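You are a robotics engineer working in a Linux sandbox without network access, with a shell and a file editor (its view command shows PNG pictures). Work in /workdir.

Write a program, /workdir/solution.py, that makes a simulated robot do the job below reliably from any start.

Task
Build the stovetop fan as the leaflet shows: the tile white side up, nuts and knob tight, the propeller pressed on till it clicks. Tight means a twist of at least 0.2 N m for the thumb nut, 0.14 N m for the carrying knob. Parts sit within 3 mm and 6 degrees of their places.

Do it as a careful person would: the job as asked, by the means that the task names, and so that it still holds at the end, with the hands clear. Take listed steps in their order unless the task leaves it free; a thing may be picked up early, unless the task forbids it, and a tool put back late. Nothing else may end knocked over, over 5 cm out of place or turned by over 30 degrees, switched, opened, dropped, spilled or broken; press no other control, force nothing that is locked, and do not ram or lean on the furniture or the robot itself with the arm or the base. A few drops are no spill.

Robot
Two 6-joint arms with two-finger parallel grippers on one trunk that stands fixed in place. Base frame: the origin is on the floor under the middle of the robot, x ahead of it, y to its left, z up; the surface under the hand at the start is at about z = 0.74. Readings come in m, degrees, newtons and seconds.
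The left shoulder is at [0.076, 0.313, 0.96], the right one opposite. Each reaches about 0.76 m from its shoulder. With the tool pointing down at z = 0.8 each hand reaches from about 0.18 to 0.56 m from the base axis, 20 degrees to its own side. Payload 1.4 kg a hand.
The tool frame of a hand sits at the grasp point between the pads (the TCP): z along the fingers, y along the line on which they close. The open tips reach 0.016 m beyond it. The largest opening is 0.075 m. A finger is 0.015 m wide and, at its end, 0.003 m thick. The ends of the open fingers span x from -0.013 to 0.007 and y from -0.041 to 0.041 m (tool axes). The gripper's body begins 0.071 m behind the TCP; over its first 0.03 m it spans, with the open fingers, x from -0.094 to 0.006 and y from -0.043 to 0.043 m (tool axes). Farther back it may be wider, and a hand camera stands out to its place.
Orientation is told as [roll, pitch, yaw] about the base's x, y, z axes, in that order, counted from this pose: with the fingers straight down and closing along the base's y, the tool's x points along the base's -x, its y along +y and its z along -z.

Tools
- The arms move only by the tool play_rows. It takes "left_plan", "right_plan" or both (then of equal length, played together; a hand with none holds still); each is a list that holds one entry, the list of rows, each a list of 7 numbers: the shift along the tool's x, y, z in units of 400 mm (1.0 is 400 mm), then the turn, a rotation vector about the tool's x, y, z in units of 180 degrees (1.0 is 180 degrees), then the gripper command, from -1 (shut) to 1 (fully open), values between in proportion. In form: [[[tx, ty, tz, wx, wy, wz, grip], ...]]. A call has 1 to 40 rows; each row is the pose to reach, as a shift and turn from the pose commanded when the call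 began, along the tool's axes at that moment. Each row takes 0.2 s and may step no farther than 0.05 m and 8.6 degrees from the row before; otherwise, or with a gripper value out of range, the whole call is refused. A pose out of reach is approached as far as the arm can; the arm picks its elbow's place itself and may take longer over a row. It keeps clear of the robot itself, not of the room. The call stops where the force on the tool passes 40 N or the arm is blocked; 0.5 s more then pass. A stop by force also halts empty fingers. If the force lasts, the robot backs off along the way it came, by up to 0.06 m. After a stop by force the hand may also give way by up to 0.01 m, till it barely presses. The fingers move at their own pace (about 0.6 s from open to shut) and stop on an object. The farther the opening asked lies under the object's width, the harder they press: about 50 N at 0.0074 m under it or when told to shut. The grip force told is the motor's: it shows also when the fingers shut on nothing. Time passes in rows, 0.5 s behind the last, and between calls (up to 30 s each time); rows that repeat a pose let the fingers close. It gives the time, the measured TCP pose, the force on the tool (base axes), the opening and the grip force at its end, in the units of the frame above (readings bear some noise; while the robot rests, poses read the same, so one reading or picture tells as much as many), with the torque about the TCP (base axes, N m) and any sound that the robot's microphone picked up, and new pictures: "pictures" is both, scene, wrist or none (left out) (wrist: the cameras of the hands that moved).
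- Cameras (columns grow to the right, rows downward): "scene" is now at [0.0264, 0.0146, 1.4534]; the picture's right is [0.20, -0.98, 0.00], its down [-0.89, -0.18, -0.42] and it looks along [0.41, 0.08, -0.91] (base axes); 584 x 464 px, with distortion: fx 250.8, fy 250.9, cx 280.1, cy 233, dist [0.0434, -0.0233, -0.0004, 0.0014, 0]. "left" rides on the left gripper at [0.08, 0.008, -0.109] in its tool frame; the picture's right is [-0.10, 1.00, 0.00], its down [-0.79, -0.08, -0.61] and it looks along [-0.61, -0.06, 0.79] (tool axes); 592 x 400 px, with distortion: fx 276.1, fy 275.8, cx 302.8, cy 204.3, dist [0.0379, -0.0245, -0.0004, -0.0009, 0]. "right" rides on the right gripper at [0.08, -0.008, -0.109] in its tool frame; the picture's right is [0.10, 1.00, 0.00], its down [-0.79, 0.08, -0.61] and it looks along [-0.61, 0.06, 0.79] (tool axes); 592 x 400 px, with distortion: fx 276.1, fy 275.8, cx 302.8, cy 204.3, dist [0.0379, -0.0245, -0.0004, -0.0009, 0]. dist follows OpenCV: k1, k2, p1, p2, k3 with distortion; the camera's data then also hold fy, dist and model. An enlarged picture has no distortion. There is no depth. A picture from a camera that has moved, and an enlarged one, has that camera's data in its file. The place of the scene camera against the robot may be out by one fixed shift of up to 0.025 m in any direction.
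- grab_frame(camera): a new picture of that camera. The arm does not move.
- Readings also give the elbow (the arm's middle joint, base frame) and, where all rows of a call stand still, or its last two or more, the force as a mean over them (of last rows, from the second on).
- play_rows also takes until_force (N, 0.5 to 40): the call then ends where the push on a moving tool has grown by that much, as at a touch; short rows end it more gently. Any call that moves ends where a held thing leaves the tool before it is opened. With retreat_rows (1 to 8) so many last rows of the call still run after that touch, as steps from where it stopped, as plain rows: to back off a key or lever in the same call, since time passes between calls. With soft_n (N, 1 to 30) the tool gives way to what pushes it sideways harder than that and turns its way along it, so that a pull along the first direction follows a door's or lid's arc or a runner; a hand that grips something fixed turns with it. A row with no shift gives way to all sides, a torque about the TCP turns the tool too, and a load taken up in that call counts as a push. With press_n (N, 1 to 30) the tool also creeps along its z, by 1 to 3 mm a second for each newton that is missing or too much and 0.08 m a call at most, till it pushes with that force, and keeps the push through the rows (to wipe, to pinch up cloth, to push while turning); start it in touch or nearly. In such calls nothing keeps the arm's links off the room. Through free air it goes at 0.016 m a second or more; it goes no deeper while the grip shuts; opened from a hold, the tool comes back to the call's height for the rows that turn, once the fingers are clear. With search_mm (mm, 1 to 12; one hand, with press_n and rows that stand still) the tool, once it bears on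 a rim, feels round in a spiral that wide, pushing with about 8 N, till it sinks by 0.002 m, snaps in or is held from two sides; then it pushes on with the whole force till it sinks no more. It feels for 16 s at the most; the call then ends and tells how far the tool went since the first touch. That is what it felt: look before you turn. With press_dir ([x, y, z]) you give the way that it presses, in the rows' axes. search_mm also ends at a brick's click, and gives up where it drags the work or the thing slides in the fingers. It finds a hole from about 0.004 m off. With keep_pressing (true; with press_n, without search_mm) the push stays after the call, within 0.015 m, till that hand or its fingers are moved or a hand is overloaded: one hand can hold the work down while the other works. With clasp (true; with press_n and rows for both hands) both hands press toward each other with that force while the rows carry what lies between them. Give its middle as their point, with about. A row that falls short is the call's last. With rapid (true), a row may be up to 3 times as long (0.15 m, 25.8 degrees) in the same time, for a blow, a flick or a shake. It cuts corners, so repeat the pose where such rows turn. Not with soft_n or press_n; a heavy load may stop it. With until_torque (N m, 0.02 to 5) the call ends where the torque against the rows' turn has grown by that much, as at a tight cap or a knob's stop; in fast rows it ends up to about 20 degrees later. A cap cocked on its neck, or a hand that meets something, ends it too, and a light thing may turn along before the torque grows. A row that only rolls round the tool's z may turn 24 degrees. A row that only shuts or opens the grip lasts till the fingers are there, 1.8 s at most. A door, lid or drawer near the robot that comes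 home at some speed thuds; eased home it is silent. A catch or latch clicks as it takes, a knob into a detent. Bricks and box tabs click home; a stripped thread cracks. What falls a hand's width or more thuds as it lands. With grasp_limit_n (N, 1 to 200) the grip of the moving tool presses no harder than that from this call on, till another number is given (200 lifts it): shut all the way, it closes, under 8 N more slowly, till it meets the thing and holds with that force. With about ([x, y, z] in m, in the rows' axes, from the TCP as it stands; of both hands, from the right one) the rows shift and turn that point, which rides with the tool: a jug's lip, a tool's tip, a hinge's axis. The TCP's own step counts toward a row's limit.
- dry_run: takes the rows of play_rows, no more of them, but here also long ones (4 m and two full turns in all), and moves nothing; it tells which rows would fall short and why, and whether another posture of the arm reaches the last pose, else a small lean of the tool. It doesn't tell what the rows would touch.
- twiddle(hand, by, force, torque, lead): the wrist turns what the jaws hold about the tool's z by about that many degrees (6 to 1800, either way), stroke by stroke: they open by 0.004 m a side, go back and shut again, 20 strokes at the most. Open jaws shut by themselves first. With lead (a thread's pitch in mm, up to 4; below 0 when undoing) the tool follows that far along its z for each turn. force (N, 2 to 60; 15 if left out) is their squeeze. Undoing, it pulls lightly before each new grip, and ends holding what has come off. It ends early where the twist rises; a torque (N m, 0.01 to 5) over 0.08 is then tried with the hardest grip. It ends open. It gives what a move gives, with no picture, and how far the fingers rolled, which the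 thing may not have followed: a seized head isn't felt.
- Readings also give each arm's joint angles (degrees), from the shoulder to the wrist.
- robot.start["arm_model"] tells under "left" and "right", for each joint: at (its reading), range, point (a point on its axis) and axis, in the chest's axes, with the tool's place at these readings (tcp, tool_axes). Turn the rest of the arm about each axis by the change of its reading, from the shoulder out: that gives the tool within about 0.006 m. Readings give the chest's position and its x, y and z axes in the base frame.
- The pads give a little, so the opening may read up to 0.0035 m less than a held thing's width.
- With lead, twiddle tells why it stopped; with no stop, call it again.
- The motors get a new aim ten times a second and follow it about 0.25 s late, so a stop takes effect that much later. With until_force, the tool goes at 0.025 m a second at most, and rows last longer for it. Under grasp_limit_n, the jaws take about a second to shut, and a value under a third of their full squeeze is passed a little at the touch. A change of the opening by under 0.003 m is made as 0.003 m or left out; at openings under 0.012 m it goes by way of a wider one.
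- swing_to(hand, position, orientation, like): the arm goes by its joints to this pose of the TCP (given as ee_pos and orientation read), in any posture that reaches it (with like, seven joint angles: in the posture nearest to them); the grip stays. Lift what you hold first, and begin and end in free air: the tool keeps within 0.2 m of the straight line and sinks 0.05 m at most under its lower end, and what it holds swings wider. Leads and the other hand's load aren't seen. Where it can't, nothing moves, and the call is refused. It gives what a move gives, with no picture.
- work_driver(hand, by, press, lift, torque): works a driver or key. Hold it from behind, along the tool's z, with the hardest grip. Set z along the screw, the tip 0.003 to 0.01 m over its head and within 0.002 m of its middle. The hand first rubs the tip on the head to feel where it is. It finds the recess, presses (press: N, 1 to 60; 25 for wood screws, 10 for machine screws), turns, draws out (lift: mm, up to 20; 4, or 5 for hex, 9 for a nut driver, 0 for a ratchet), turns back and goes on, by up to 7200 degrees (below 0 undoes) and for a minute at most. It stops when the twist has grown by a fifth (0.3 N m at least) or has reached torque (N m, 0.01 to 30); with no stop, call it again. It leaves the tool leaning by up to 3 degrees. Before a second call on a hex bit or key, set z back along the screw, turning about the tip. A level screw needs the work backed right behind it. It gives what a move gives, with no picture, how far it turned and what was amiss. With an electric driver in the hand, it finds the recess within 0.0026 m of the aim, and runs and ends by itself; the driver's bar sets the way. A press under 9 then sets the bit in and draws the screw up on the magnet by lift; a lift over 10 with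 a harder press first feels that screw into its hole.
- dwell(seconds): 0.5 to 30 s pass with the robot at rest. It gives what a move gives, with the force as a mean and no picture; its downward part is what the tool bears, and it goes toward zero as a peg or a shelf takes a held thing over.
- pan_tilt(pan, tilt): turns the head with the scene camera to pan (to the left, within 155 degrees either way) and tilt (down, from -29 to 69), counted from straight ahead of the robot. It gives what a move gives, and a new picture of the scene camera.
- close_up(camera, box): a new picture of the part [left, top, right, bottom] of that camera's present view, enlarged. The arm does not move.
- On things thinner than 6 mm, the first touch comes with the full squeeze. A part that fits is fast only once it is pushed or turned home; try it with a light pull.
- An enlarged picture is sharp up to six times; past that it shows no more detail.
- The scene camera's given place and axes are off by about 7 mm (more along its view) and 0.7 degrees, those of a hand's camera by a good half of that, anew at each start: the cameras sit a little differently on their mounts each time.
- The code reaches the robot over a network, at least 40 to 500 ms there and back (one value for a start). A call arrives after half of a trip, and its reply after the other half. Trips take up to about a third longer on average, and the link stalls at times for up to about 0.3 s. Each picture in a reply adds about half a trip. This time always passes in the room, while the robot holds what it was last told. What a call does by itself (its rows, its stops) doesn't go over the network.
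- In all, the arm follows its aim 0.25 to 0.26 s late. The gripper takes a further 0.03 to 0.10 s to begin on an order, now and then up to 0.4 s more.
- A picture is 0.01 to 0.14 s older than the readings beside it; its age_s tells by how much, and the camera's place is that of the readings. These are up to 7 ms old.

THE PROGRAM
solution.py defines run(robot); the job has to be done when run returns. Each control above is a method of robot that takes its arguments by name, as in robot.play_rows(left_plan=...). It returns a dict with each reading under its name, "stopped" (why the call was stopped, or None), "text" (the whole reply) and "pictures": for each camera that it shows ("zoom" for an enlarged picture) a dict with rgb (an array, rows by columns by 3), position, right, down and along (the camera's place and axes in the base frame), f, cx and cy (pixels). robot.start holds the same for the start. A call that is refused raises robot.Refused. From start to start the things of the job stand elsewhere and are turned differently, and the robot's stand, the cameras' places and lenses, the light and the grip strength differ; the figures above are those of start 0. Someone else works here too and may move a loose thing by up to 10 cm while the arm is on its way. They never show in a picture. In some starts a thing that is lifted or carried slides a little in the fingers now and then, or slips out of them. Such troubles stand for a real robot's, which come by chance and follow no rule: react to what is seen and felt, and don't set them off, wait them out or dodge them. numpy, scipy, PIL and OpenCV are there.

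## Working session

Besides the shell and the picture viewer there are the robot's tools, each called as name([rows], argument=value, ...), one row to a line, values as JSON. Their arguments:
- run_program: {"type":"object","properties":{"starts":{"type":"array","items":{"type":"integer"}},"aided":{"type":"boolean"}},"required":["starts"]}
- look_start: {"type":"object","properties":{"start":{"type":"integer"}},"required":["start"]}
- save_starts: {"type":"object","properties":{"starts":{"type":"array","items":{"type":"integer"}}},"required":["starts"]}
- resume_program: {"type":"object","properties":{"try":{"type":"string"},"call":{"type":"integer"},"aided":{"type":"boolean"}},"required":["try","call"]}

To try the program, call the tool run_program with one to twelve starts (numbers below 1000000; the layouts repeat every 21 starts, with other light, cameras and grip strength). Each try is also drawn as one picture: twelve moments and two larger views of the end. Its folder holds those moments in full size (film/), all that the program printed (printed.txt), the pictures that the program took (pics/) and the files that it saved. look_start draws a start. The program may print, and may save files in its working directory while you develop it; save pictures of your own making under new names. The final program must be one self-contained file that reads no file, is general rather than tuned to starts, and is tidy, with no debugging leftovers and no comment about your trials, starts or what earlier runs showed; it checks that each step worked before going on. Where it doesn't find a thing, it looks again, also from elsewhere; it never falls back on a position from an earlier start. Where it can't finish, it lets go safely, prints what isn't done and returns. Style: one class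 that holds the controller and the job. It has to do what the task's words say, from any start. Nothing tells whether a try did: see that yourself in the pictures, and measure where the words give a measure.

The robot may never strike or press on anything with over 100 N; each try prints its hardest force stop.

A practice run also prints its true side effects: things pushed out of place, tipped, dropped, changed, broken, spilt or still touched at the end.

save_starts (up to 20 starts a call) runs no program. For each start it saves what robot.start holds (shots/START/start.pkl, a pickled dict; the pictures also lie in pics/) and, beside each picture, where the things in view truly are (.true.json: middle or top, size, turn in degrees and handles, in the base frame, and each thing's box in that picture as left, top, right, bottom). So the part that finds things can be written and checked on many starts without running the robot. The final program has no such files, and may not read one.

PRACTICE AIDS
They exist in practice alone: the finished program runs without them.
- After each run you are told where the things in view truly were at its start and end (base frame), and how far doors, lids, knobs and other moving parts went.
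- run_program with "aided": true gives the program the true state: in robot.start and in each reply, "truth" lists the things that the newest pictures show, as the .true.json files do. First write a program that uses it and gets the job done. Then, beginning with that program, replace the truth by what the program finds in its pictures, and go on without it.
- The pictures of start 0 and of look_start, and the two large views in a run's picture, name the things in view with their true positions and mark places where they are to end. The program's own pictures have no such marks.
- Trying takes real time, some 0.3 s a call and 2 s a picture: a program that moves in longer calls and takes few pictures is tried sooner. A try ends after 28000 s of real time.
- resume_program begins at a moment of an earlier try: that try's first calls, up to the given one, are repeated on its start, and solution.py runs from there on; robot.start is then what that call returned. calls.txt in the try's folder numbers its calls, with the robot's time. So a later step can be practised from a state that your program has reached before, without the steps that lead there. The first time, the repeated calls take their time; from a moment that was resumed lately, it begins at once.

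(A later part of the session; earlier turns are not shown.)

```bash
cd /workdir; cat src/n_fitting.py
```

```text
    # ------------------------------------------------------------ fitting parts to the fan

    def look_at_fan(self, arm, point, reach=4, margin=36):
        """Finds the fan with the hand's camera, most exactly round this point of it."""
        fan = self.foot
        pictures = [self.zoom(arm.side, apply(fan.pose, fan.shape["point"]), reach + 3),
                    self.zoom(arm.side, apply(fan.pose, [point]), margin)]
        stiffness, blockers = leeway([20, 20, 5, 1, 1, 5]), self.blockers([fan])
        pose, quality = fit_pose(fan.shape, fan.pose, pictures, stiffness, blockers, min(reach, 4), upright(fan.pose))
        if quality < SEEN or reach > 4:
            guesses = [upright(fan.pose) @ turn(Z, yaw) for yaw in range(-9, 10, 3)]
            pose, quality = search_pose(fan.shape, guesses, pictures, stiffness, blockers, 20)
        if quality < SEEN:
            raise Setback("the fan does not show")
        fan.pose = pose
        return pictures[1]

    def watch(self, arm, seat, reach=4):
        """Looks at the fan and at the held part. Gives the part's pose as seen from its seat."""
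        part = arm.load
        point = apply(inv(self.foot.pose) @ self.tool(arm) @ part.in_hand, part.kind.middle * [1, 1, 0])
        if self.viewers:
            self.inspect(arm)
            self.watch_across(arm, point, reach)
        else:
            self.inspect(arm, self.look_at_fan(arm, point, reach))
        return inv(self.foot.pose @ seat) @ self.tool(arm) @ part.in_hand

    def post(self, viewer, point, swings):
        """Sets a hand's camera where it sees the fan round this point from the side."""
        for swing, tilt in itertools.product(swings, (30, 20, 10)):
            tool = self.viewpoint(viewer, apply(self.foot.pose, point), swing, tilt, 230)
            if tool is not None:
                self.travel(viewer, tool)
                return self.enlist(viewer, point)
        raise Setback(f"the {viewer.side} camera finds no place to watch from")

    def enlist(self, viewer, point):
        """Has that camera watch from now on; each has a pose of its own for the fan."""
        believed = self.foot.pose
        self.look_at_fan(viewer, point, 15)
        viewer.fan, self.foot.pose = self.foot.pose, believed
        self.viewers.append(viewer)

    def watch_across(self, arm, point, reach):
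        """The held part hides the fan from its own hand, so other cameras look at both."""
        fan, part = self.foot, arm.load
        held, believed, pictures = self.tool(arm) @ part.in_hand, fan.pose, []
        for viewer in self.viewers:
            fan.pose = viewer.fan
            picture = self.look_at_fan(viewer, point, 2, 85 if part is self.block else 55)
            viewer.fan, fan.pose = fan.pose, believed
            pictures.append(dict(picture, pose=believed @ inv(viewer.fan) @ picture["pose"]))
        known = (pictures, leeway([8, 8, 8, 2, 2, 2]), self.blockers([part]))
        pose, quality = fit_pose(part.shape, held, *known)
        if quality < SEEN + .1 or reach > 4:
            pose, quality = search_pose(part.shape, [held], *known, 15)
        if quality < SEEN:
            raise Setback(f"the {part.name} does not show at the fan")
        fan.pose = held @ inv(pose) @ believed

    def hand_for(self, arm, seat):
        """The tool's pose that has the held part at this place on the fan; a round part keeps its turn."""
        part, goal = arm.load, self.foot.pose @ seat
        yaw = heading((inv(goal) @ self.tool(arm) @ part.in_hand)[:3, 0])
        return goal @ turn(Z, yaw - wrap(yaw, part.kind.period or 1e-3)) @ inv(part.in_hand)

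    def stroke(self, arm):
        """How the held part's underside moves for a degree of the shoulder, which alone lowers it most surely."""
        point = arm.load.in_hand[:3, 3]
        return self.tool(arm)[:3, :3] @ jacobian(arm.side, arm.q + arm.offsets, point)[:3, 1]

    def line_up(self, arm, entry, exact):
        """Brings the held part just over the entry, so that a stroke of the shoulder takes it in."""
        for attempt in range(16):
            self.watch(arm, entry)
            slope = self.stroke(arm) / self.stroke(arm)[2]
            goal, point = shift(*slope * 4) @ self.hand_for(arm, entry), arm.load.in_hand[:3, 3]
            weights = np.diag([1, 1, .2, .5, .5, arm.load.kind.size / 100 if arm.load.kind.period else .05])
            weights[:2, 2] = -slope[:2]
            now = self.tool(arm) @ shift(*point)
            error = weights @ np.kron(np.eye(2), now[:3, :3]) @ to_twist(inv(now) @ goal @ shift(*point))
            if np.hypot(*error[:2]) < exact * (1 + attempt / 10) and np.abs(error[2:]).max() < .55 + attempt / 30:
                return
            self.nudge(arm, goal, point, weights)
        raise Setback(f"the {arm.load.name} does not come to rest over its place")

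    def sink(self, arm, entry, depth):
        """Lowers the held part by the shoulder, aiming a little beyond that depth. Gives how deep it got."""
        height = (inv(self.foot.pose @ entry) @ self.tool(arm) @ arm.load.in_hand)[2, 3]
        self.follow(arm, [arm.q + np.eye(6)[1] * (height + depth + 4) / -self.stroke(arm)[2]], .1, False)
        return -self.watch(arm, entry)[2, 3]

    def descend(self, arm, entry, depth, exact):
        """Lines the held part up over the entry and lowers it. Gives how deep it got."""
        self.slide(arm, shift(z=8) @ self.hand_for(arm, entry))
        self.line_up(arm, entry, exact)
        return self.sink(arm, entry, depth)

    def enter(self, arm, seat, rise, depth, exact):
        """Lowers the held part till it is that deep in what guides it to its seat."""
        entry = seat @ shift(z=rise)
        for aside in (0, 0, 1, -1, 0, 2, -2, 0):
            sight = inv(self.foot.pose)[:3, :3] @ self.camera(arm.side)["pose"][:3, 2]
            if self.descend(arm, shift(*unit(sight * [1, 1, 0]) * aside * 2 * exact) @ entry, depth, exact) > .6 * depth:
                return
        raise Setback(f"the {arm.load.name} does not go in")

    def lean_in(self, part, seat, rise, tilts, angle, level, nook=None):
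        """For a seat that fits too closely for a straight drop: the part goes in cocked by the angle, with
        its near edge or corner first. That is drawn into the nook there, aiming at this level over the
        seat, and the part drops flat when it is let go."""
        arm, half = self.bring(part, seat, rise, tilts), part.kind.width / 2
        nook = np.sign(apply(inv(self.foot.pose), shoulder(arm.side))) * [1, 1, 0] if nook is None else nook

        def cocked(off, up):
            return seat @ shift(*nook * (half - off) + Z * up) @ turn(unit(np.cross(Z, nook)), angle) @ shift(*-nook * half)

        self.watch(arm, seat, 15)
        self.descend(arm, cocked(2.5, rise), rise, .9)
        for pull in (4, 5, 7, 9, 11, 13):
            before = self.watch(arm, seat)[:3, 3] * nook
            self.slide(arm, self.hand_for(arm, cocked(-pull, level)), .15, False)
            after = self.watch(arm, seat)[:3, 3] * nook
            if after[:2].min() > -.5 and np.max(after - before) < .5:
                break
        self.release(arm, part.kind.width + 10)
        self.withdraw(arm)
        return arm

    def slot_in(self, part, seat, rise, tilts):
        """For a pocket on a wall: the part slides down that wall under a light push, lower edge first."""
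        arm, entry = self.bring(part, seat, rise, tilts), seat @ shift(z=rise) @ turn(X, 4)
        back = unit(apply(inv(self.foot.pose @ seat), shoulder(arm.side)) * [1, 1, 0])
        self.watch(arm, seat, 15)
        for _ in range(8):
            self.slide(arm, self.hand_for(arm, shift(*2.5 * back + 9 * Z) @ entry))
            self.line_up(arm, shift(*1.5 * back + 3 * Z) @ entry, 1.2)
            goal, point = self.tool(arm), part.in_hand[:3, 3]
            self.bear(arm, 2.3 * self.foot.pose[:3, 1], point)
            for _ in range(6):
                self.nudge(arm, goal, point, np.diag([1, 1, .3, 1, 1, 1]), False)
                aside = self.watch(arm, entry)[0, 3]
                goal = shift(*-aside * self.foot.pose[:3, 0]) @ self.tool(arm)
                if abs(aside) < .3:
                    break
            depth = self.sink(arm, entry, 6)
            self.ease(arm)
            if depth > 4:
                return self.settle(arm, seat, 2)
        raise Setback(f"the {part.name} does not go in")

    def settle(self, arm, seat, slack):
        """Lowers the held part in its guide till it is within the slack of its seat, and lets it go."""
        for _ in range(4):
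            if self.watch(arm, seat)[2, 3] < slack:
                break
            self.slide(arm, shift(z=-2) @ self.hand_for(arm, seat), .15, False)
        self.release(arm, arm.load.kind.width + 10)
        self.withdraw(arm)
        return arm

    def is_in_view(self, part, seat, eye):
        """Whether the fan leaves most of a part at this place in sight."""
        points = apply(seat, part.shape["point"][::4])
        return hidden(points, apply(inv(self.foot.pose), eye), self.foot.shape["solids"], -.5).mean() < .3

    def bring(self, part, seat, rise, tilts, sides=SIDES):
        """Fetches the part and holds it over its seat, in a way that has room there and lets the camera see it."""
        entry = seat @ shift(z=rise + 4)
        ways = [way for way in self.ways(part, tilts, sides) if self.is_in_view(
            part, entry, (self.foot.pose @ entry @ grasp(part.kind, way) @ self.arms[way.side].mount)[:3, 3])]
        wanted = {way._replace(azimuth=(way.azimuth - yaw) % 360): yaw
                  for way in self.usable(part, self.foot.pose @ seat, ways, 6, opening=part.kind.width + 8)[::-1]
                  for yaw in range(0, 360, part.kind.period or part.kind.azimuths.step)}
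        way = self.fetch(part, list(wanted))
        arm = part.hand
        self.travel(arm, self.foot.pose @ seat @ shift(z=rise + 25) @ turn(Z, wanted[way]) @ inv(part.in_hand))
        return arm

    def insert(self, part, seat, rise, tilts, sides=SIDES, slack=1):
        """Lowers the part over its studs and lets it go on its seat."""
        arm = self.bring(part, seat, rise, tilts, sides)
        if part is self.block:
            self.post(self.other(arm), apply(seat, [0, 0, rise + 14]), (0, -20, 20))
        self.watch(arm, seat, 15)
        self.enter(arm, seat, rise, min(rise, 5), .35)
        self.settle(arm, seat, slack)
        if self.viewers:
            self.park(arm)
            arm = self.viewers.pop()
            self.foot.pose = arm.fan
        return arm

    def measure(self, arm, part, seat):
        """The pose of a part on the fan as seen from its seat, or None if it is not there. It is looked
        at from two sides; an arm, if given, is at one of them already."""
        fan, point, views = self.foot, apply(seat, part.kind.middle), []
        stands = itertools.product((arm or self.front, self.other(arm or self.front)), (0, -50, 50), (30, 10))
        for viewer, swing, tilt in [(arm, None, None)] * (arm is not None) + list(stands):
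            tool = self.tool(arm) if swing is None else self.viewpoint(viewer, apply(fan.pose, point), swing, tilt, 170)
            if tool is None or not self.is_in_view(part, seat, (tool @ viewer.mount)[:3, 3]):
                continue
            eye = apply(inv(fan.pose) @ tool, viewer.mount[:3, 3])
            if any(angle_between(eye - point, view["pose"][:3, 3] - point) < 35 for view in views):
                continue
            if swing is not None:
                if viewer is not arm:
                    self.park(self.other(viewer))
                self.travel(viewer, tool)
            picture = self.look_at_fan(viewer, point, 4 if swing is None else 15, part.kind.size / 2 + 16)
            views.append(dict(picture, pose=inv(fan.pose) @ picture["pose"]))
            if len(views) == 2:
                break
        known = (views, leeway([3, 3, 3, 3, 3, 3]), fan.shape["solids"])
        pose, quality = fit_pose(part.shape, seat, *known)
        if views and quality < SEEN + .15:
            guesses = [seat @ turn(Z, yaw) for yaw in range(0, part.kind.period % 360 or 1, 6)]
            pose, quality = max((pose, quality), search_pose(part.shape, guesses, *known, 8), key=lambda fit: fit[1])
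        return inv(seat) @ pose if quality > SEEN + .05 else None

    def confirm(self, arm, part, seat):
        """Checks that the part sits in its place; gives that place, with the turn that the part has in it."""
        yaw = heading((inv(self.foot.pose @ seat) @ part.pose)[:3, 0])
        seat = seat @ turn(Z, yaw - wrap(yaw, part.kind.period if part.kind.keyed else 1e-3))
        error = self.measure(arm, part, seat)
        if error is None or not is_seated(part.kind, error):
            raise Setback(f"the {part.name} does not sit in its place")
        return seat @ standing(*to_twist(error)[[0, 1, 5]] / 2, 0)
```

```bash
cd /workdir; cat src/o_a_screwing.py src/o_z_pressing.py src/p_job.py; cat devlib.py dev_a.py
```

```text
    # ------------------------------------------------------------ nuts and knob

    def sweep(self, arm, part, seat):
        """The tool's poses on the fan along the longest stroke in which it has room to turn the part on."""
        best = []
        for tilt in (0, 10):
            ways = [Way(arm.side, azimuth % 360, tilt) for azimuth in range(720, 0, -SWEEP_STEP)]
            efforts = dict(self.efforts(part, self.foot.pose @ seat, set(ways), 3, part.kind.width + 8))
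            for easy, run in itertools.groupby(ways, lambda way: efforts.get(way, 99) - tilt < 30):
                run = list(run)
                if easy:
                    best = max(best, run[max(0, len(run) // 2 - 12):][:25], key=len)
        return [seat @ grasp(part.kind, way) for way in best]

    def twist(self, arm):
        """The torque with which the tool turns something on, the wrist's own friction included."""
        return -arm.torque @ self.tool(arm)[:3, 2]

    def straddle(self, arm, part, tool):
        """Centres the open fingers on a part of the fan; the tool's pose is given on the fan."""
        for _ in range(4):
            self.look_at_fan(arm, apply(tool, part.kind.pad))
            goal = self.foot.pose @ tool
            if np.linalg.norm(apply(goal, part.kind.pad) - apply(self.tool(arm), part.kind.pad)) < 1.8:
                break
            self.nudge(arm, goal, part.kind.pad, np.diag([1, 1, 1, .5, .5, .2]), False)

    def run_down(self, arm, part, sweep, strokes):
        """Turns the part with so many strokes of a light grip, or till it begins to resist."""
        wide, light = part.kind.width + 8, part.width - 2
        path = [self.joints(arm, self.foot.pose @ tool) for tool in sweep]
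        for _ in range(strokes):
            back = self.lead(arm, path[::-1], 1)
            forth = self.lead(arm, path[1:], 1, path[0], back[-1])
            part.height -= descent(sweep)
            self.insist(arm, [arm.aim, *back, back[-1], back[-1], *forth],
                        [wide] * (len(back) + 2) + [light] * (len(forth) + 1))
            if self.twist(arm) > RESISTING:
                part.height = 0
                break
        self.let_go(arm, wide)

    def tighten(self, arm, part, sweep, torque):
        """One stroke in small steps, with a hard grip that also presses the fan to the table. It ends
        at the torque, or where the fingers or the fan slip."""
        self.follow(arm, [self.joints(arm, self.foot.pose @ tool) for tool in sweep[::-1]], 1, False)
        self.straddle(arm, part, sweep[0])
        self.grip(arm, 0)
        if abs(arm.width - part.kind.width) > 4:
            raise Setback(f"the fingers do not hold the {part.name}")
        tool, last, twists, turned, strained = self.tool(arm), arm.q, [0, 0], 0, 0
        axis = shift(*apply(tool, part.kind.pad))
        self.bear(arm, -PRESS * Z, part.kind.pad)
        self.insist(arm, self.lead(arm, [last] * 3, 1))
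        while turned < SWEEP_STEP * (len(sweep) - 1) and strained < 22:
            if np.mean(twists[-2:]) > torque or twists[-1] > torque + .06:
                break
            step = np.clip(25 * (torque - max(twists[-1], part.twist)), 1.5, 9)
            turned, strained = turned + step, (strained + step) * (max(twists[-2:]) > RESISTING)
            q = self.joints(arm, axis @ turn(Z, -turned) @ inv(axis) @ tool)
            self.bear(arm, -PRESS * Z, part.kind.pad)
            self.insist(arm, self.lead(arm, [q], 1, last, arm.aim))
            last = q
            twists.append(self.twist(arm))
        part.twist = max(np.convolve(twists, [.5, .5]).max(), max(twists) - .06)
        self.let_go(arm, part.kind.width + 8)

    def screw_down(self, part, seat, torque):
        """Runs a part that sits on its stud down the thread, and tightens it. Gives the arm that did it."""
        fan = self.foot
        arm, sweep = max(((arm, self.sweep(arm, part, seat @ shift(z=2.5))) for arm in self.arms.values()),
                         key=lambda choice: len(choice[1]))
        if len(sweep) < 5:
            raise Setback(f"there is no room to turn the {part.name}")
        self.park(self.other(arm))
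        self.grip(arm, part.kind.width + 8)
        self.travel(arm, fan.pose @ shift(z=22) @ sweep[-1])
        self.look_at_fan(arm, seat[:3, 3], 15)
        self.slide(arm, fan.pose @ sweep[-1], free=False)
        while part.height - .35 > descent(sweep):
            self.look_at_fan(arm, seat[:3, 3])
            self.run_down(arm, part, sweep, int(min(part.height - .35, 2) / descent(sweep)))
        for _ in range(int(3 / descent(sweep))):
            if part.twist < torque - .05:
                self.look_at_fan(arm, seat[:3, 3])
                self.tighten(arm, part, sweep, torque)
        tight, part.twist = part.twist >= torque - .05, min(part.twist, torque - .1)
        self.slide(arm, shift(z=25) @ self.tool(arm))
        if not tight:
            raise Setback(f"the {part.name} does not get tight")
        return arm
    # ------------------------------------------------------------ the propeller

    def shove(self, goal):
        """Slides the fan over the table to this pose, by its fins or else by its plate, unless it is about there."""
        fan, off = self.foot, to_twist(inv(self.foot.pose) @ goal)
        if np.hypot(*off[:2]) < 35 and abs(off[5]) < 15:
            return
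        part, seat = (self.block, self.seats["block"]) if "block" in self.seats else (fan, np.eye(4))
        ways = [way for way in self.ways(part, (0, 20)) if part is fan or way.azimuth % 180]
        ways = self.usable(part, goal @ seat, self.usable(part, fan.pose @ seat, ways, 2, 100), 2)
        if not ways:
            raise Setback("no hand can move the fan")
        arm, tool = self.arms[ways[0].side], seat @ grasp(part.kind, ways[0])
        self.park(self.other(arm))
        self.grip(arm, OPEN)
        self.travel(arm, fan.pose @ shift(z=50) @ tool)
        self.look_at_fan(arm, apply(tool, part.kind.pad), 15)
        self.slide(arm, fan.pose @ tool, free=False)
        self.straddle(arm, part, tool)
        self.grip(arm, 0)
        self.slide(arm, upright(goal, fan.pose[2, 3]) @ inv(upright(fan.pose)) @ self.tool(arm), .3, False)
        fan.pose = upright(self.tool(arm) @ inv(tool), fan.pose[2, 3])
        self.let_go(arm, OPEN)
        self.slide(arm, shift(z=50) @ self.tool(arm))
        self.look_at_fan(arm, apply(tool, part.kind.pad), 15)

    def brace(self, arm, seat):
        """Grips the fins from behind, in line with this seat."""
        fan, block = self.foot, self.block
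        tools = [shift(0, 18, seat[2, 3]) @ pointing(-90, tilt) @ shift(*-block.kind.pad) for tilt in (80, 70, 60)]
        tool = max(tools, key=lambda tool: min(10, joint_margin(self.joints(arm, fan.pose @ tool))))
        self.grip(arm, OPEN)
        self.travel(arm, fan.pose @ shift(y=40) @ tool)
        self.look_at_fan(arm, tool[:3, 3], 15)
        self.slide(arm, fan.pose @ tool, free=False)
        self.straddle(arm, block, tool)
        self.grip(arm, 0)
        if abs(arm.width - block.kind.width) > 5:
            raise Setback("the fingers do not hold the fins")

    def thread_on(self, arm, seat, rise):
        """Steers the held part onto its shaft, as far as it slides freely. The joints that bear no
        weight advance it most surely."""
        point, pushes = arm.load.in_hand[:3, 3], 0
        self.slide(arm, self.hand_for(arm, seat @ shift(z=rise + 7)))
        for _ in range(50):
            x, y, z = self.watch(arm, seat)[:3, 3]
            pushes += z < rise - 1.5
            if z < 3.5 or pushes > 5:
                return z
            axes = (self.foot.pose @ seat)[:3, :3]
            weights = np.diag([1, 1, .5, .4, .4, .2]) @ np.kron(np.eye(2), axes.T)
            if np.hypot(x, y) < .9 + max(0, z - rise - 3) / 2 or pushes:
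                goal = shift(*-axes @ [x, y + .5 * bool(pushes), 4]) @ self.tool(arm)
                self.nudge(arm, goal, point, weights, z > rise + 4, [1, 0, 0, bool(pushes), 1, 1])
            else:
                self.nudge(arm, self.hand_for(arm, seat @ shift(z=max(z, rise + 2.5))), point, weights)
        raise Setback(f"the {arm.load.name} does not go on its shaft")

    def squeeze(self, stances, force):
        """Both hands push toward each other along the fan's axis, from these joint angles."""
        plans = {}
        for arm, sign in ((self.front, 1), (self.rear, -1)):
            self.bear(arm, sign * force * self.foot.pose[:3, 1] - 2 * Z, [0, 0, 10])
            aim = within_limits(stances[arm.side] - arm.sag + arm.strain)
            plans[arm.side + "_plan"] = [self.rows(arm, [*np.linspace(arm.aim, aim, 9)[1:], aim, aim], [0] * 10)]
            arm.aim = aim
        reply = self.call("play_rows", **plans)
        if reply["stopped"]:
            for arm in self.arms.values():
                arm.aim = arm.q
        return reply

    def press_on(self, part, seat):
        """One hand holds the fins, and the other presses the part on its shaft, harder and harder till it clicks."""
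        fan, front, rear = self.foot, self.front, self.rear
        self.bring(part, seat, 12, (-10, -20), [front.side])
        self.post(rear, apply(seat, [0, 0, 16]), (55, 45, 35))
        self.enlist(self.head, apply(seat, [0, 0, 16]))
        self.watch(front, seat, 15)
        self.thread_on(front, seat, 11.8)
        fan.pose, self.viewers = rear.fan, []
        self.brace(rear, seat)
        stances = {side: arm.q for side, arm in self.arms.items()}
        for force in range(4, 57, 4):
            reply = self.squeeze(stances, force)
            if reply.get("heard") or reply["stopped"]:
                break
        for share in (.5, 0):
            self.squeeze(stances, force * share)
        if not reply.get("heard"):
            raise Setback(f"the {part.name} does not click")
        self.release(front, part.kind.opening)
        self.let_go(rear, OPEN)
        for arm in (front, rear):
            self.slide(arm, self.tool(arm) @ shift(z=-40))
        self.park(rear)
        return front
    # ------------------------------------------------------------ the job

    def get_ready(self):
        """Finds out where the cameras and the tools truly are, and where the parts lie."""
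        for arm in self.arms.values():
            self.find_mount(arm)
        self.cameras["scene"] = make_picture(self.call("pan_tilt", pan=0, tilt=55)["pictures"]["scene"])
        self.survey()
        if self.foot.pose is None:
            self.search(self.foot)
        self.calibrate()
        self.survey()

    def choose(self, name):
        """The loose part of that name that lies on the fan already, or else nearest to it."""
        return min((part for part in self.parts if part.name == name),
                   key=lambda part: np.inf if part.pose is None else np.linalg.norm((part.pose - self.foot.pose)[:2, 3]))

    def review(self, part, seat, travel):
        """After a setback: looks whether a part that was let go on the fan, or is lost, sits in its place."""
        seat = seat @ shift(z=travel / 2)
        error = self.measure(None, part, seat)
        part.pose = None if error is None else self.foot.pose @ seat @ error
        part.fitted = error is not None and is_seated(part.kind, error, travel / 2)

    def fit(self, name, seat, place, *details, torque=0, site=SITE):
        """Places a part of that name by the given means, tightens it if it has a thread, checks it, and
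        counts it to the fan from then on."""
        fan, part, arm, travel = self.foot, self.choose(name), None, THREAD if torque else 0
        if part.fitted or part.pose is None:
            self.review(part, seat, travel)
        if not part.fitted:
            self.shove(site)
            part.height, part.twist = travel, 0
            arm = place(part, seat @ shift(z=travel), *details)
            if torque:
                self.confirm(arm, part, seat @ shift(z=travel))
        if torque:
            arm = self.screw_down(part, seat, torque)
        self.seats[name] = self.confirm(arm, part, seat)
        fan.shape = union(fan.shape, moved(part.shape, self.seats[name]))
        self.parts = [other for other in self.parts if other is not part]

    def steps(self):
        """The leaflet's steps, by name."""
        def spacer(x):
            self.fit("spacer", shift(x, 0, 74), self.insert, 29, (0, 10, 20))

        def nut(x):
            self.fit("nut", shift(x, 0, 90.6), self.insert, 6.4, (0, 10), SIDES, 2.5, torque=.43)

        return {
            "finding the parts": self.get_ready,
            "the foot": self.set_up_foot,
            "the thermometer": lambda: self.fit("thermometer", shift(0, -58, 8), self.lean_in, 5, (35, 40), 7, 1, -Y),
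            "the tile": lambda: self.fit("tile", shift(0, 0, 73.4), self.lean_in, 2.9, (0, 10, 20), 4.5, -3.5),
            "the first spacer": lambda: spacer(60),
            "the second spacer": lambda: spacer(-60),
            "the finned block": lambda: self.fit("block", shift(0, 0, 84), self.insert, 19, (0, 10, 20), [self.rear.side]),
            "the first thumb nut": lambda: nut(-60),
            "the second thumb nut": lambda: nut(60),
            "the knob": lambda: self.fit("knob", self.seats["block"] @ shift(z=91.5), self.insert, 3.2, (0, 10),
                                         SIDES, 2.5, torque=.34),
            "the motor": lambda: self.fit("motor", self.seats["block"] @ shift(0, -26.4, 39.6), self.slot_in, 28.2, (40, 45)),
            "the propeller": lambda: self.fit("propeller", self.seats["motor"] @ shift(0, -31.5, 15) @ turn(X, 90),
                                              self.press_on, site=ABEAM),
        }

    def free_hands(self):
        """Puts down what the hands hold, and draws them back."""
        self.viewers = []
        for arm in self.arms.values():
            part = arm.load
            self.ease(arm)
            if part is not None and arm.width < 3:
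                part.pose, part.hand, arm.load, arm.sag = None, None, None, arm.bare_sag
        for arm in sorted(self.arms.values(), key=lambda arm: arm.load is None):
            if arm.load is not None:
                self.slide(arm, shift(*35 * (self.tool(arm) @ arm.load.in_hand)[:3, 2]) @ self.tool(arm), free=False)
            elif self.room(arm)(arm.q) < 20 or self.tool(arm)[2, 3] < TABLE + 120:
                self.grip(arm, min(OPEN, arm.width + 12))
                self.withdraw(arm)
        for arm in self.arms.values():
            if arm.load is not None:
                self.park(self.other(arm))
                self.put(arm.load, self.plan_hop(arm.load, [arm.load.way])[1])

    def attempt(self, task):
        """Does a task; after a setback, frees the hands, looks round and tries again. Tells whether it worked."""
        for attempt in range(6):
            try:
                if attempt:
                    self.free_hands()
                    self.survey()
                task()
                return True
            except (Setback, self.robot.Refused) as setback:
                print(f"setback: {setback}")
        return False

    def clear_away(self):
        self.free_hands()
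        for arm in self.arms.values():
            self.park(arm)

    def build(self):
        left = self.steps()
        for name, step in list(left.items()):
            if not self.attempt(step):
                break
            del left[name]
        self.attempt(self.clear_away)
        print("not done: " + ", ".join(left) if left else "the fan is built")


def run(robot):
    FanBuilder(robot).build()
import pickle,os
np.set_printoptions(precision=2,suppress=True,linewidth=200)
def truth_pose(t):
    n=t['name'].split()[-1]; c=np.array(t['centre'])*1000
    return standing(c[0],c[1],t['yaw'])@shift(*{'foot':(0,18.5,0),'block':(0,3.5,0),'motor':(0,21.5,0)}.get(n,(0,0,0)))
def small(p): return {k:(np.clip(np.rint(v),0,255).astype(np.uint8) if k=='image' else v) for k,v in p.items() if isinstance(k,str)}
def draw(pic,shape,pose,blockers=(),g=.7,a=None):
    if a is None: a=cv2.LUT(cv2.cvtColor(cv2.convertScaleAbs(pic['image']),cv2.COLOR_RGB2BGR),(255*(np.arange(256)/255.)**g).astype(np.uint8))
    e=visible_edges(shape,pose,pic,blockers)
    if len(e['index']):
      e['spread']=np.hypot(.6,.15*e['scale']);e['offset'],e['merit']=edge_candidates(pic,e,4);gap,tr=match_edges(e,e['pixel'],e['spread'])
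      for u,t in zip(e['pixel'],tr): cv2.circle(a,tuple(np.rint(u*16).astype(int)),12,(0,255,0) if t>.4 else (0,0,255),-1,cv2.LINE_AA,4)
    return a
class Spy:
    """wraps the robot: counts calls, logs"""
    def __init__(s,robot,n=0): s._r=robot;s.n=n;s.start=robot.start;s.Refused=robot.Refused;s.t=0;s.truth=None;s.log=open('log.txt','w',buffering=1)
    def __getattr__(s,name):
        f=getattr(s._r,name)
        def g(**k):
            s.n+=1;r=f(**k);s.t=r.get('time',s.t);s.last=r
            if r.get('truth'): s.truth=r['truth']
            odd=[x for x in r if not x.startswith(('taken','left_','right_','chest','head','time','stopped','text','pictures','truth')) and 'times; it has' not in x and 'joints allow' not in x]
            if odd: L('ODD',name,{x:r[x] for x in odd})
            if r.get('stopped') or name in('twiddle',) or 'press_n' in k: L(name,{a:b for a,b in k.items() if 'plan' not in a},'->',' | '.join(l for l in r['text'].split('\n') if not l.startswith(('left_','right_','chest','head','time','left joints','right joints')))[:600])
            return r
        return g
SPY=None
def L(*a):
    print(f'[{SPY.n} {SPY.t:.0f}s]',*a,file=SPY.log)
_search,_fit=search_pose,fit_pose
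def named(shape): return next((n for n,k in KINDS.items() if len(k.shape['point'])==len(shape['point']) and len(k.shape['solids'])==len(shape['solids'])),'fan' if len(shape['point'])>300 else 'fing')
DEPTH=[0];FITS=[]
def record(shape,pictures,blockers,pose,q,guess):
    d=to_twist(inv(guess)@pose);L(f'  fit {named(shape)} q={q:.2f} at',pose[:3,3],f'yaw {heading(pose[:3,0]):.1f} tilt {angle_between(pose[:3,2],Z):.1f} d',d)
    os.makedirs('fits',exist_ok=True)
    for i,p in enumerate(pictures): cv2.imwrite(f'fits/{SPY.n:04d}_{named(shape)}{i}.jpg',draw(p,shape,pose,blockers),[1,88])
    if q<.5 and len(FITS)<150: FITS.append(dict(n=SPY.n,name=named(shape),shape=shape,pose=pose,q=q,blockers=blockers,guess=guess,pics=[dict(small(p),image=cv2.imencode('.jpg',small(p)['image'],[1,97])[1]) for p in pictures]))
def search_pose(shape,guesses,pictures,stiffness,blockers=(),*a,**k):
    DEPTH[0]+=1;pose,q=_search(shape,guesses,pictures,stiffness,blockers,*a,**k);DEPTH[0]-=1
    record(shape,pictures,blockers,pose,q,guesses[len(guesses)//2]);return pose,q
def fit_pose(shape,pose0,pictures,stiffness,blockers=(),*a,**k):
    pose,q=_fit(shape,pose0,pictures,stiffness,blockers,*a,**k)
    if not DEPTH[0]: record(shape,pictures,blockers,pose,q,pose0)
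    return pose,q
_follow=FanBuilder.follow;MV=[]
def follow(s,arm,path,*a,**k):
    q0=arm.q;s0=arm.sag;r=_follow(s,arm,path,*a,**k);e=arm.q-path[-1];MV.append((SPY.n,arm.side,q0,[q0,*path][-2],path[-1],arm.q,s0,arm.strain,arm.load.name if arm.load else '',a,k))
    L(f'    mv {arm.side[0]} {arm.load.name if arm.load else ""} d',np.round(path[-1]-q0,1),'err',e,'mm',np.round((forward(arm.side,arm.q)-forward(arm.side,path[-1]))[:3,3],1),'F',arm.force,'sag',np.round(arm.sag,1));return r
FanBuilder.follow=follow
_watch=FanBuilder.watch
def watch(s,arm,seat,*a,**k):
    r=_watch(s,arm,seat,*a,**k);L('WATCH',arm.load.name,r[:3,3],'tilt',np.round(np.degrees(r[:2,2]),1),f'yaw {heading(r[:3,0]):.1f} q {arm.load.clarity:.2f} fan',np.round(s.foot.pose[:3,3],1),np.round(np.degrees(s.foot.pose[2,:2]),1));return r
FanBuilder.watch=watch
def part(b,name): return next(p for p in b.parts if p.name==name)
def begin(robot,ck=None):
    global SPY
    SPY=Spy(robot)
    if ck is None: return FanBuilder(SPY)
    b=FanBuilder.__new__(FanBuilder);d=pickle.load(open('/workdir/runs/'+ck,'rb'));SPY.n=d.pop('_n');b.__dict__.update(d);b.robot=SPY
    for p in b.parts:
        p.kind=KINDS[p.name]
        if hasattr(p,'way'): p.way=Way(*p.way)
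        if p is not b.foot or len(b.parts)==11: p.shape=p.kind.shape
    if not hasattr(b,'seats'): b.seats={'block':shift(-.8,0,84),'motor':shift(-.4,-25.5,123.6)}
    if not hasattr(b,'block'): b.block=SimpleNamespace(name='block',kind=KINDS['block'],shape=KINDS['block'].shape,pose=None,hand=None,fitted=True)
    if not hasattr(b,'viewers'): b.viewers=[];b.head=SimpleNamespace(side='scene')
    b.block.kind=KINDS['block']
    if hasattr(b.block,'way'): b.block.way=Way(*b.block.way)
    for a in b.arms.values():
        if not hasattr(a,'looks'): a.looks=1
        if not hasattr(a,'strain'): a.strain=np.zeros(6)
    return b
def save(b,name):
    d={k:v for k,v in b.__dict__.items() if k!='robot'};d['_n']=SPY.n;d['cameras']={n:{k:v for k,v in c.items() if k in('pose','f','centre','size')} for n,c in b.cameras.items()}
    W=[(p,p.way) for p in b.parts+[b.block] if hasattr(p,'way')]
    for p,w in W: p.way=tuple(w)
    pickle.dump(d,open(f'{name}.pkl','wb'))
    for p,w in W: p.way=w
    L('checkpoint',name)
def guarded(f):
    def run(robot):
        import traceback
        try: f(robot)
        except Exception as e: L(traceback.format_exc());print('EXC',repr(e)[:200])
        pickle.dump(FITS,open('fits.pkl','wb'));pickle.dump(KD,open('kd.pkl','wb'));pickle.dump(MV,open('mv.pkl','wb'))
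    return run
def stereo(b,arms,t,guess,tag=''):
    pics=[];keep=b.foot.pose
    for a in arms:
        b.foot.pose=keep
        p=b.look_at_fan(a,guess[:3,3],15 if not hasattr(a,'seen') else 4);a.seen=1
        pics.append(dict(p,pose=keep@inv(b.foot.pose)@p['pose']))
    b.foot.pose=keep
    P,q=fit_pose(t.shape,keep@guess,pics,leeway([5,5,5,5,5,5]),b.blockers([t]),3)
    R=inv(keep)@P;L('STEREO',tag,R[:3,3],'tilt',np.round(np.degrees(R[:2,2]),1),f'yaw {heading(R[:3,0]):.1f} q {q:.2f}');return R
def snap(b,o,pt,r=22):
    pic=b.zoom(o.side,apply(b.foot.pose,[pt]),r);cv2.imwrite(f'side{SPY.n:04d}.png',(255*(pic['image'][::-1,::-1,::-1].clip(0,255)/255)**.7).astype(np.uint8))
_send=FanBuilder.send;KD=[]
def send(s,arm,aims,*a,**k):
    r=_send(s,arm,aims,*a,**k);KD.append((SPY.n,arm.side,arm.aim,arm.q,arm.force,arm.torque,arm.load.name if arm.load else '',SPY.last.get(arm.side+'_grasp_force'),arm.width));return r
FanBuilder.send=send
_measure=FanBuilder.measure
def measure(s,arm,p,seat):
    r=_measure(s,arm,p,seat);L('MEASURE',p.name,None if r is None else to_twist(r));return r
FanBuilder.measure=measure
_pick=FanBuilder.pick
def pick(s,p,way):
    L('PICK',p.name,tuple(way),p.pose[:2,3]);return _pick(s,p,way)
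FanBuilder.pick=pick
def trace(name):
    f=getattr(FanBuilder,name)
    def g(s,*a,**k):
        L(name.upper(),*[x.name for x in a if hasattr(x,'kind')]);return f(s,*a,**k)
    setattr(FanBuilder,name,g)
for n in('make_reachable','draw_nearer','search','review','brace'): trace(n)
_squeeze=FanBuilder.squeeze
def squeeze(s,st,force):
    r=_squeeze(s,st,force);L('SQUEEZE',force,r.get('heard'),s.front.force,s.rear.force,np.round(apply(inv(s.tool(s.rear)),s.tool(s.front)[:3,3]),1));return r
FanBuilder.squeeze=squeeze
def print(*a,**k):
    import builtins
    if SPY and str(a[0]).startswith('setback'): L(*a)
    else: builtins.print(*a,**k)

_twist=FanBuilder.twist;TW=[]
def twist(s,arm):
    r=_twist(s,arm);TW.append(r);return r
FanBuilder.twist=twist
def logged(name):
    f=getattr(FanBuilder,name)
    def g(s,arm,p,sw,*a):
        TW.clear();r=f(s,arm,p,sw,*a);L(name.upper(),arm.side,len(sw),a,round(p.twist,2),'T',np.array(TW),'fan',s.foot.pose[:2,3],f'{heading(s.foot.pose[:3,0]):.1f} hand',to_twist(inv(s.foot.pose@sw[-1])@s.tool(arm))[[0,1,2,5]]);return r
    setattr(FanBuilder,name,g)
logged('run_down');logged('tighten')

def tru(b,tag=''):
    if not b.robot.start.get('truth'): return
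    b.call('grab_frame',camera='scene')
    foot=next((t for t in SPY.truth if t['name'].endswith('foot')),None)
    if foot is None: return
    F=truth_pose(foot);o=[]
    for t in SPY.truth:
        c=apply(inv(F),np.array(t['centre'])*1000)
        if np.linalg.norm(c[:2])<100 and t is not foot: o.append(f"{t['name'].split()[-1][:5]} {c[0]:.0f},{c[1]:.0f},{c[2]:.0f} y{wrap(t['yaw']-foot['yaw']):.0f} t{t['tilt']}")
    L('TRUE',tag,foot['centre'],foot['yaw'],' | '.join(o))
def whole(b,first=0,last=99):
    import time
    steps=list(b.steps().items())
    for k,(name,step) in enumerate(steps):
        if not first<=k<=last: continue
        L('STEP',k,name,f'cpu {time.process_time():.0f}')
        ok=b.attempt(step)
        tru(b,name)
        if k==0 and ok: L('offsets',[a.offsets for a in b.arms.values()],[p.name for p in b.parts if p.pose is None])
        if not ok: print('FAILED',name);L('FAILED',name);break
        save(b,f's{k}')
    else: print('DONE');L('DONE',f'cpu {time.process_time():.0f}')
    if last==99: b.attempt(b.clear_away);tru(b,'end')
@guarded
def run(robot):
    whole(begin(robot))
```

View /workdir/start0/pics/000_scene.png

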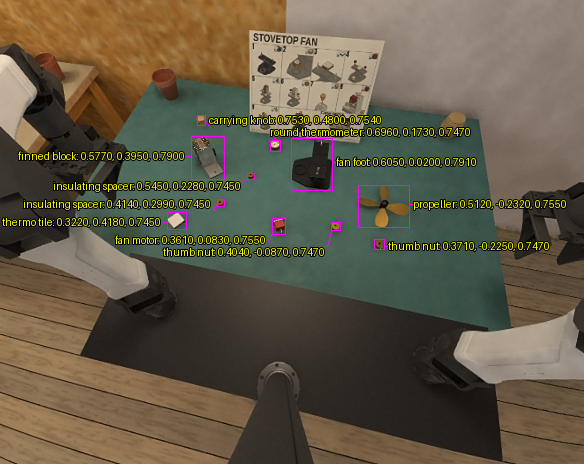

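```bash
cd /workdir; ls runs/069_start17 runs/069_start17/film | head -50; grep -n -E "STEP|setback|PICK|MEASURE|FAILED|TRUE|DRAW_NEARER|REVIEW|SEARCH|MAKE" runs/069_start17/log.txt | cut -c1-220; cat ed.py; cat mock.py | head -120
```

```text
runs/069_start17:
calls.txt
film
film.png
fits
fits.pkl
kd.pkl
log.txt
mv.pkl
pics
printed.txt
s0.pkl
s1.pkl
s2.pkl
s3.pkl
s4.pkl
s5.pkl
s6.pkl
s7.pkl
s8.pkl
solution.py

runs/069_start17/film:
00_0s.png
01_86s.png
02_144s.png
03_285s.png
04_405s.png
05_641s.png
06_770s.png
07_1028s.png
08_1281s.png
09_1751s.png
10_1951s.png
11_2009s.png
1:[0 0s] STEP 0 finding the parts cpu 1
51:[69 97s] TRUE finding the parts [0.609, -0.14, 0.791] -100.0 
54:[69 97s] STEP 1 the foot cpu 33
55:[69 97s] PICK tile ('right', 0, 0) [ 374.62 -103.57]
71:[88 138s] PICK thermometer ('left', 270, 0) [426.61  19.75]
94:[112 179s] PICK knob ('left', 330, 20) [490.5  -15.81]
114:[133 206s] MAKE_REACHABLE foot
115:[133 206s] DRAW_NEARER foot
126:[145 236s] PICK foot ('right', 180, 45) [ 590.45 -145.13]
159:[181 320s] TRUE the foot [0.322, 0.003, 0.791] -47.0 
161:[181 320s] STEP 2 the thermometer cpu 53
162:[181 320s] PICK thermometer ('right', 30, 35) [456.73  83.21]
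222:[231 383s] MEASURE thermometer [ 0.07 -0.36  0.78  0.28 -0.62  0.79]
223:[232 383s] TRUE the thermometer [0.322, 0.003, 0.791] -47.0 therm 1,-58,15 y94 t0
225:[232 383s] STEP 3 the tile cpu 61
226:[232 383s] PICK tile ('right', 0, 0) [ 420.06 -120.31]
294:[291 450s] MEASURE tile [-0.07 -0.32 -0.35  1.51 -0.29  0.07]
295:[292 450s] TRUE the tile [0.322, 0.003, 0.791] -47.0 therm 1,-58,15 y94 t0 | tile 1,-0,79 y0 t0
297:[292 450s] STEP 4 the first spacer cpu 69
298:[292 450s] PICK spacer ('left', 30, 0) [500.78 199.04]
345:[335 514s] MEASURE spacer [-0.27 -0.58 -0.2   0.63  0.3  -3.75]
346:[336 514s] TRUE the first spacer [0.322, 0.003, 0.791] -47.0 therm 1,-58,15 y94 t0 | tile 1,-0,79 y0 t0 | space 60,1,79 y42 t0
348:[336 514s] STEP 5 the second spacer cpu 75
349:[336 514s] MAKE_REACHABLE spacer
350:[336 514s] PICK block ('left', 180, 40) [639.99 168.9 ]
366:[355 545s] PICK spacer ('left', 330, 45) [668.18  61.03]
386:[379 588s] PICK spacer ('left', 330, 20) [541.86  76.85]
469:[446 656s] MEASURE spacer [ 0.65  0.32 -0.09 -0.98 -0.39 -0.73]
470:[447 656s] TRUE the second spacer [0.322, 0.003, 0.791] -47.0 therm 1,-58,15 y94 t0 | tile 1,-0,79 y0 t0 | space 60,1,79 y42 t0 | space -59,-0,79 y25 t0
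472:[447 656s] STEP 6 the finned block cpu 89
481:[451 668s] PICK block ('left', 90, 20) [538.24 205.79]
512:[485 716s] PICK block ('left', 0, 20) [542.57 200.99]
585:[545 776s] setback: the block does not show at the fan
613:[580 828s] PICK block ('left', 0, 20) [541.52 200.94]
726:[677 920s] MEASURE block [ 0.69  0.65  0.18  0.21 -0.09  0.02]
727:[678 920s] TRUE the finned block [0.322, 0.003, 0.791] -47.0 therm 1,-58,15 y94 t0 | tile 1,-0,79 y0 t0 | block 1,-3,134 y0 t0 | space 60,1,79 y42 t0 | space -59,-0,79 y25 t0
729:[678 920s] STEP 7 the first thumb nut cpu 130
730:[678 920s] PICK nut ('left', 330, 35) [568.11 -18.78]
755:[706 969s] PICK nut ('right', 340, 0) [501.78 -76.76]
814:[760 1043s] MEASURE nut [ 0.24  0.36  0.45 -1.48 -1.09 -2.04]
865:[905 1416s] MEASURE nut [ 0.19  0.05  0.57 -1.42 -1.48 -3.61]
866:[906 1416s] TRUE the first thumb nut [0.314, 0.002, 0.791] -47.0 therm -1,-57,15 y94 t0 | tile 1,-0,79 y0 t0 | block 0,-2,134 y0 t0 | space 61,-0,79 y39 t0 | nut -59,-0,98 y150 t0
868:[906 1416s] STEP 8 the second thumb nut cpu 153
869:[906 1416s] PICK nut ('right', 0, 0) [ 402.51 -282.76]
917:[947 1466s] MEASURE nut [ 0.05  0.09  0.36  2.02 -0.64  1.95]
969:[1098 1849s] MEASURE nut [-0.17 -0.44  0.69  2.02 -0.05 -0.54]
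970:[1099 1849s] TRUE the second thumb nut [0.314, 0.002, 0.791] -48.0 therm -0,-57,15 y94 t0 | tile 0,-0,79 y0 t0 | block -0,-2,134 y0 t0 | space 61,0,79 y39 t0 | nut -60,0,98 y150 t0 | nut 60,0,98 y11 t0
972:[1099 1849s] STEP 9 the knob cpu 170
973:[1099 1849s] PICK knob ('left', 345, 30) [603.36 210.97]
977:[1103 1866s] setback: the knob is not where it was
984:[1120 1876s] PICK knob ('left', 60, 0) [443.96  31.79]
987:[1123 1891s] setback: the knob is not where it was
994:[1140 1902s] PICK knob ('left', 60, 0) [444.12  31.86]
997:[1143 1918s] setback: the knob is not where it was
1004:[1160 1929s] PICK knob ('left', 60, 0) [443.91  31.75]
1007:[1163 1945s] setback: the knob is not where it was
1014:[1180 1956s] PICK knob ('left', 60, 0) [444.19  32.1 ]
1017:[1183 1971s] setback: the knob is not where it was
1024:[1200 1982s] PICK knob ('left', 60, 0) [444.2  32.1]
1027:[1203 1997s] setback: the knob is not where it was
1028:[1204 1997s] TRUE the knob [0.314, 0.002, 0.791] -48.0 therm -0,-57,15 y94 t0 | tile 0,-0,79 y0 t0 | block -0,-2,134 y0 t0 | space 61,0,79 y39 t0 | nut -60,0,98 y150 t0 | nut 60,0,98 y11 t0
1029:[1204 1997s] FAILED the knob
1032:[1210 2008s] TRUE end [0.314, 0.002, 0.791] -48.0 therm -0,-57,15 y94 t0 | tile 0,-0,79 y0 t0 | block -0,-2,134 y0 t0 | space 61,0,79 y39 t0 | nut -60,0,98 y150 t0 | nut 60,0,98 y11 t0
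def sub(f,a,b,c=1):
    f=f if '.' in f else next(__import__('glob').iglob(f'src/{f}_*.py'))
    s=open(f).read(); assert a in s,(f,a); open(f,'w').write(s.replace(a,b) if c==0 else s.replace(a,b,c))
def setfn(f,name,new):
    """replace the def called name (method or function) by new text"""
    import re
    f=f if '.' in f else next(__import__('glob').iglob(f'src/{f}_*.py'))
    s=open(f).read();m=re.search(r'^( *)def '+name+r'\(',s,re.M);assert m,(f,name);ind=m.group(1)
    e=re.search(r'\n+(?= {0,%d}\S)'%len(ind),s[m.end():]);end=m.end()+e.start() if e else len(s.rstrip('\n'))
    new=new.strip('\n')
    open(f,'w').write(s[:m.start()]+new+s[end:] if new else s[:m.start()].rstrip('\n')+s[end:])
"""kinematic mock of the whole job: perfect vision, no friction; reports setbacks, hops, clipping, clearances"""
import json,glob,sys,time,traceback
exec(open('built.py').read())
np.set_printoptions(precision=1,suppress=True,linewidth=200)
def truth_pose(t):
    n=t['name'].split()[-1]; c=np.array(t['centre'])*1000
    return standing(c[0],c[1],t['yaw'])@shift(*{'foot':(0,18.5,0),'block':(0,3.5,0),'motor':(0,21.5,0)}.get(n,(0,0,0)))
def things(s): return json.load(open(glob.glob(f'shots/{s}/pics/*scene*.true.json')[0]))['things']
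def play(q): return np.zeros(6)
def fit_pose(shape,pose,*a,**k): return pose,.9
def search_pose(shape,guesses,*a,**k): return guesses[len(guesses)//2],.9
def pocket_evidence(shape,pose,*a): return 5*(np.allclose(pose,B.block.pose))
import pickle
class Rob:
    class Refused(Exception): pass
class Mock(FanBuilder):
    def __init__(s,start,seed=0):
        global B;B=s
        r=Rob();r.start=pickle.load(open(f'shots/{start}/start.pkl','rb'));super().__init__(r)
        s.hist=[];s.rowsn=0;s.R=np.random.default_rng(start*100+seed);s.minroom=(99,);s.mingap=(999,);s.clip=(0,);s.name=''
        T=things(start);s.true={}
        for name in KINDS:
            for p,t in zip([p for p in s.parts if p.name==name],[t for t in T if t['name'].split()[-1]==name]): p.true=truth_pose(t)
        s.leaf=next((t for t in T if 'leaflet' in t['name']),None)
    def call(s,*a,**k): return {'stopped':None,'heard':'snap'}
    def get_ready(s):
        for side,a in s.arms.items():
            a.offsets=s.R.normal(0,1,6)*[.6,.4,.6,1.8,1.3,3.5];a.q=a.aim=s.joints(a,shift(200,300*SIDES[side],950)@pointing(0,10))
        c=s.cameras['scene'];c['pose']=shift(26,0,1460)@turn(Y,55+90)@turn(Z,-90)
        s.clutter=[]
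        if s.leaf is not None:
            t=s.leaf;P=standing(t['centre'][0]*1000,t['centre'][1]*1000,t['yaw']);h=np.array(t['size'][:2])*500
            s.clutter=moved(solid(rectangle(-h[0],h[0],-h[1],h[1]),0,300),P)['solids']
        s.survey();s.calibrate()
    def survey(s,*a):
        for a in s.arms.values(): s.park(a)
        for p in s.parts:
            if p.pose is None: p.pose=shift(*s.R.normal(0,[6,4,0]))@p.true;p.rough=True
    def adjust(s): pass
    def draw_nearer(s,p,*a): s.hist+=[p.name[:3]+':DRAG','>'];super().draw_nearer(p,*a)
    def zoom(s,name,*a): return s.camera(name)
    def sight(s,p,name,*a,**k):
        if getattr(p,'rough',0) and name!='scene': p.pose=p.true;p.rough=False
        return True
    def send(s,arm,aims,openings=None,**o):
        s.rowsn+=len(aims)+3
        arm.aim=aims[-1];arm.q=aims[-1]-arm.strain
        if openings:
            arm.opening=openings[-1];arm.width=openings[-1] or getattr(s,'want',20)
        o=s.other(arm);ob=arm_balls(o.side,o.q+o.offsets,BODY)
        for q in aims[::3]: s.mingap=min(s.mingap,(round(gap(arm_balls(arm.side,q+arm.offsets,BODY),ob)),s.name))
    def follow(s,arm,path,*a,**k):
        e=max(np.linalg.norm((forward(arm.side,within_limits(q))-forward(arm.side,q))[:3,3]) for q in path)
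        s.clip=max(s.clip,(round(e),s.name,sys._getframe(2).f_code.co_name));super().follow(arm,path,*a,**k);arm.sag=np.zeros(6)
    def slide(s,arm,goal,*a,**k):
        super().slide(arm,goal,*a,**k);e=np.linalg.norm((s.tool(arm)-goal)[:3,3]);s.clip=max(s.clip,(round(e),s.name,sys._getframe(1).f_code.co_name))
    def pick(s,part,way):
        s.want=part.kind.width;s.hist.append(f'{part.name[:3]}:{way.side[0]}{way.azimuth:.0f}/{way.tilt}');super().pick(part,way)
    def brace(s,*a): s.want=49.8;super().brace(*a)
    def put(s,part,pose): s.hist.append(f'>({pose[0,3]:.0f},{pose[1,3]:.0f})');super().put(part,pose)
    def twist(s,arm): return .5*(sys._getframe(1).f_code.co_name=="tighten")
    def squeeze(s,*a): return {'stopped':None,'heard':'snap'}
    def lean_in(s,part,seat,*a):
        r=super().lean_in(part,seat,*a);return r
def job(st,seed=0,first=0,last=99):
    b=Mock(st,seed);t=time.time();out=[]
    for k,(name,step) in enumerate(b.steps().items()):
        if k>last: break
        b.name=name.split()[-1]+str(k)
        try: step()
        except Setback as e:
            b.hist.append(f'!!{b.name}: {e} @'+'/'.join(f.name for f in traceback.extract_tb(e.__traceback__)[-4:-1]));break
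    else:
        try: b.clear_away()
        except Setback as e: b.hist.append(f'!!end: {e}')
    print(st,getattr(b,'front',b.head).side[0],f'cpu{time.time()-t:.0f} gap{b.mingap} clip{b.clip}',*[h for i,h in enumerate(b.hist) if VERB or h[0] in '>!' or b.hist[(i+1)%len(b.hist)][0]=='>'],flush=True);return b
VERB=0
if __name__=='__main__':
    from multiprocessing import Pool
    def f(a): job(*a)
    with Pool(2) as p: p.map(f,[(int(s),0) for s in (sys.argv[1:] or range(21))],1)
```

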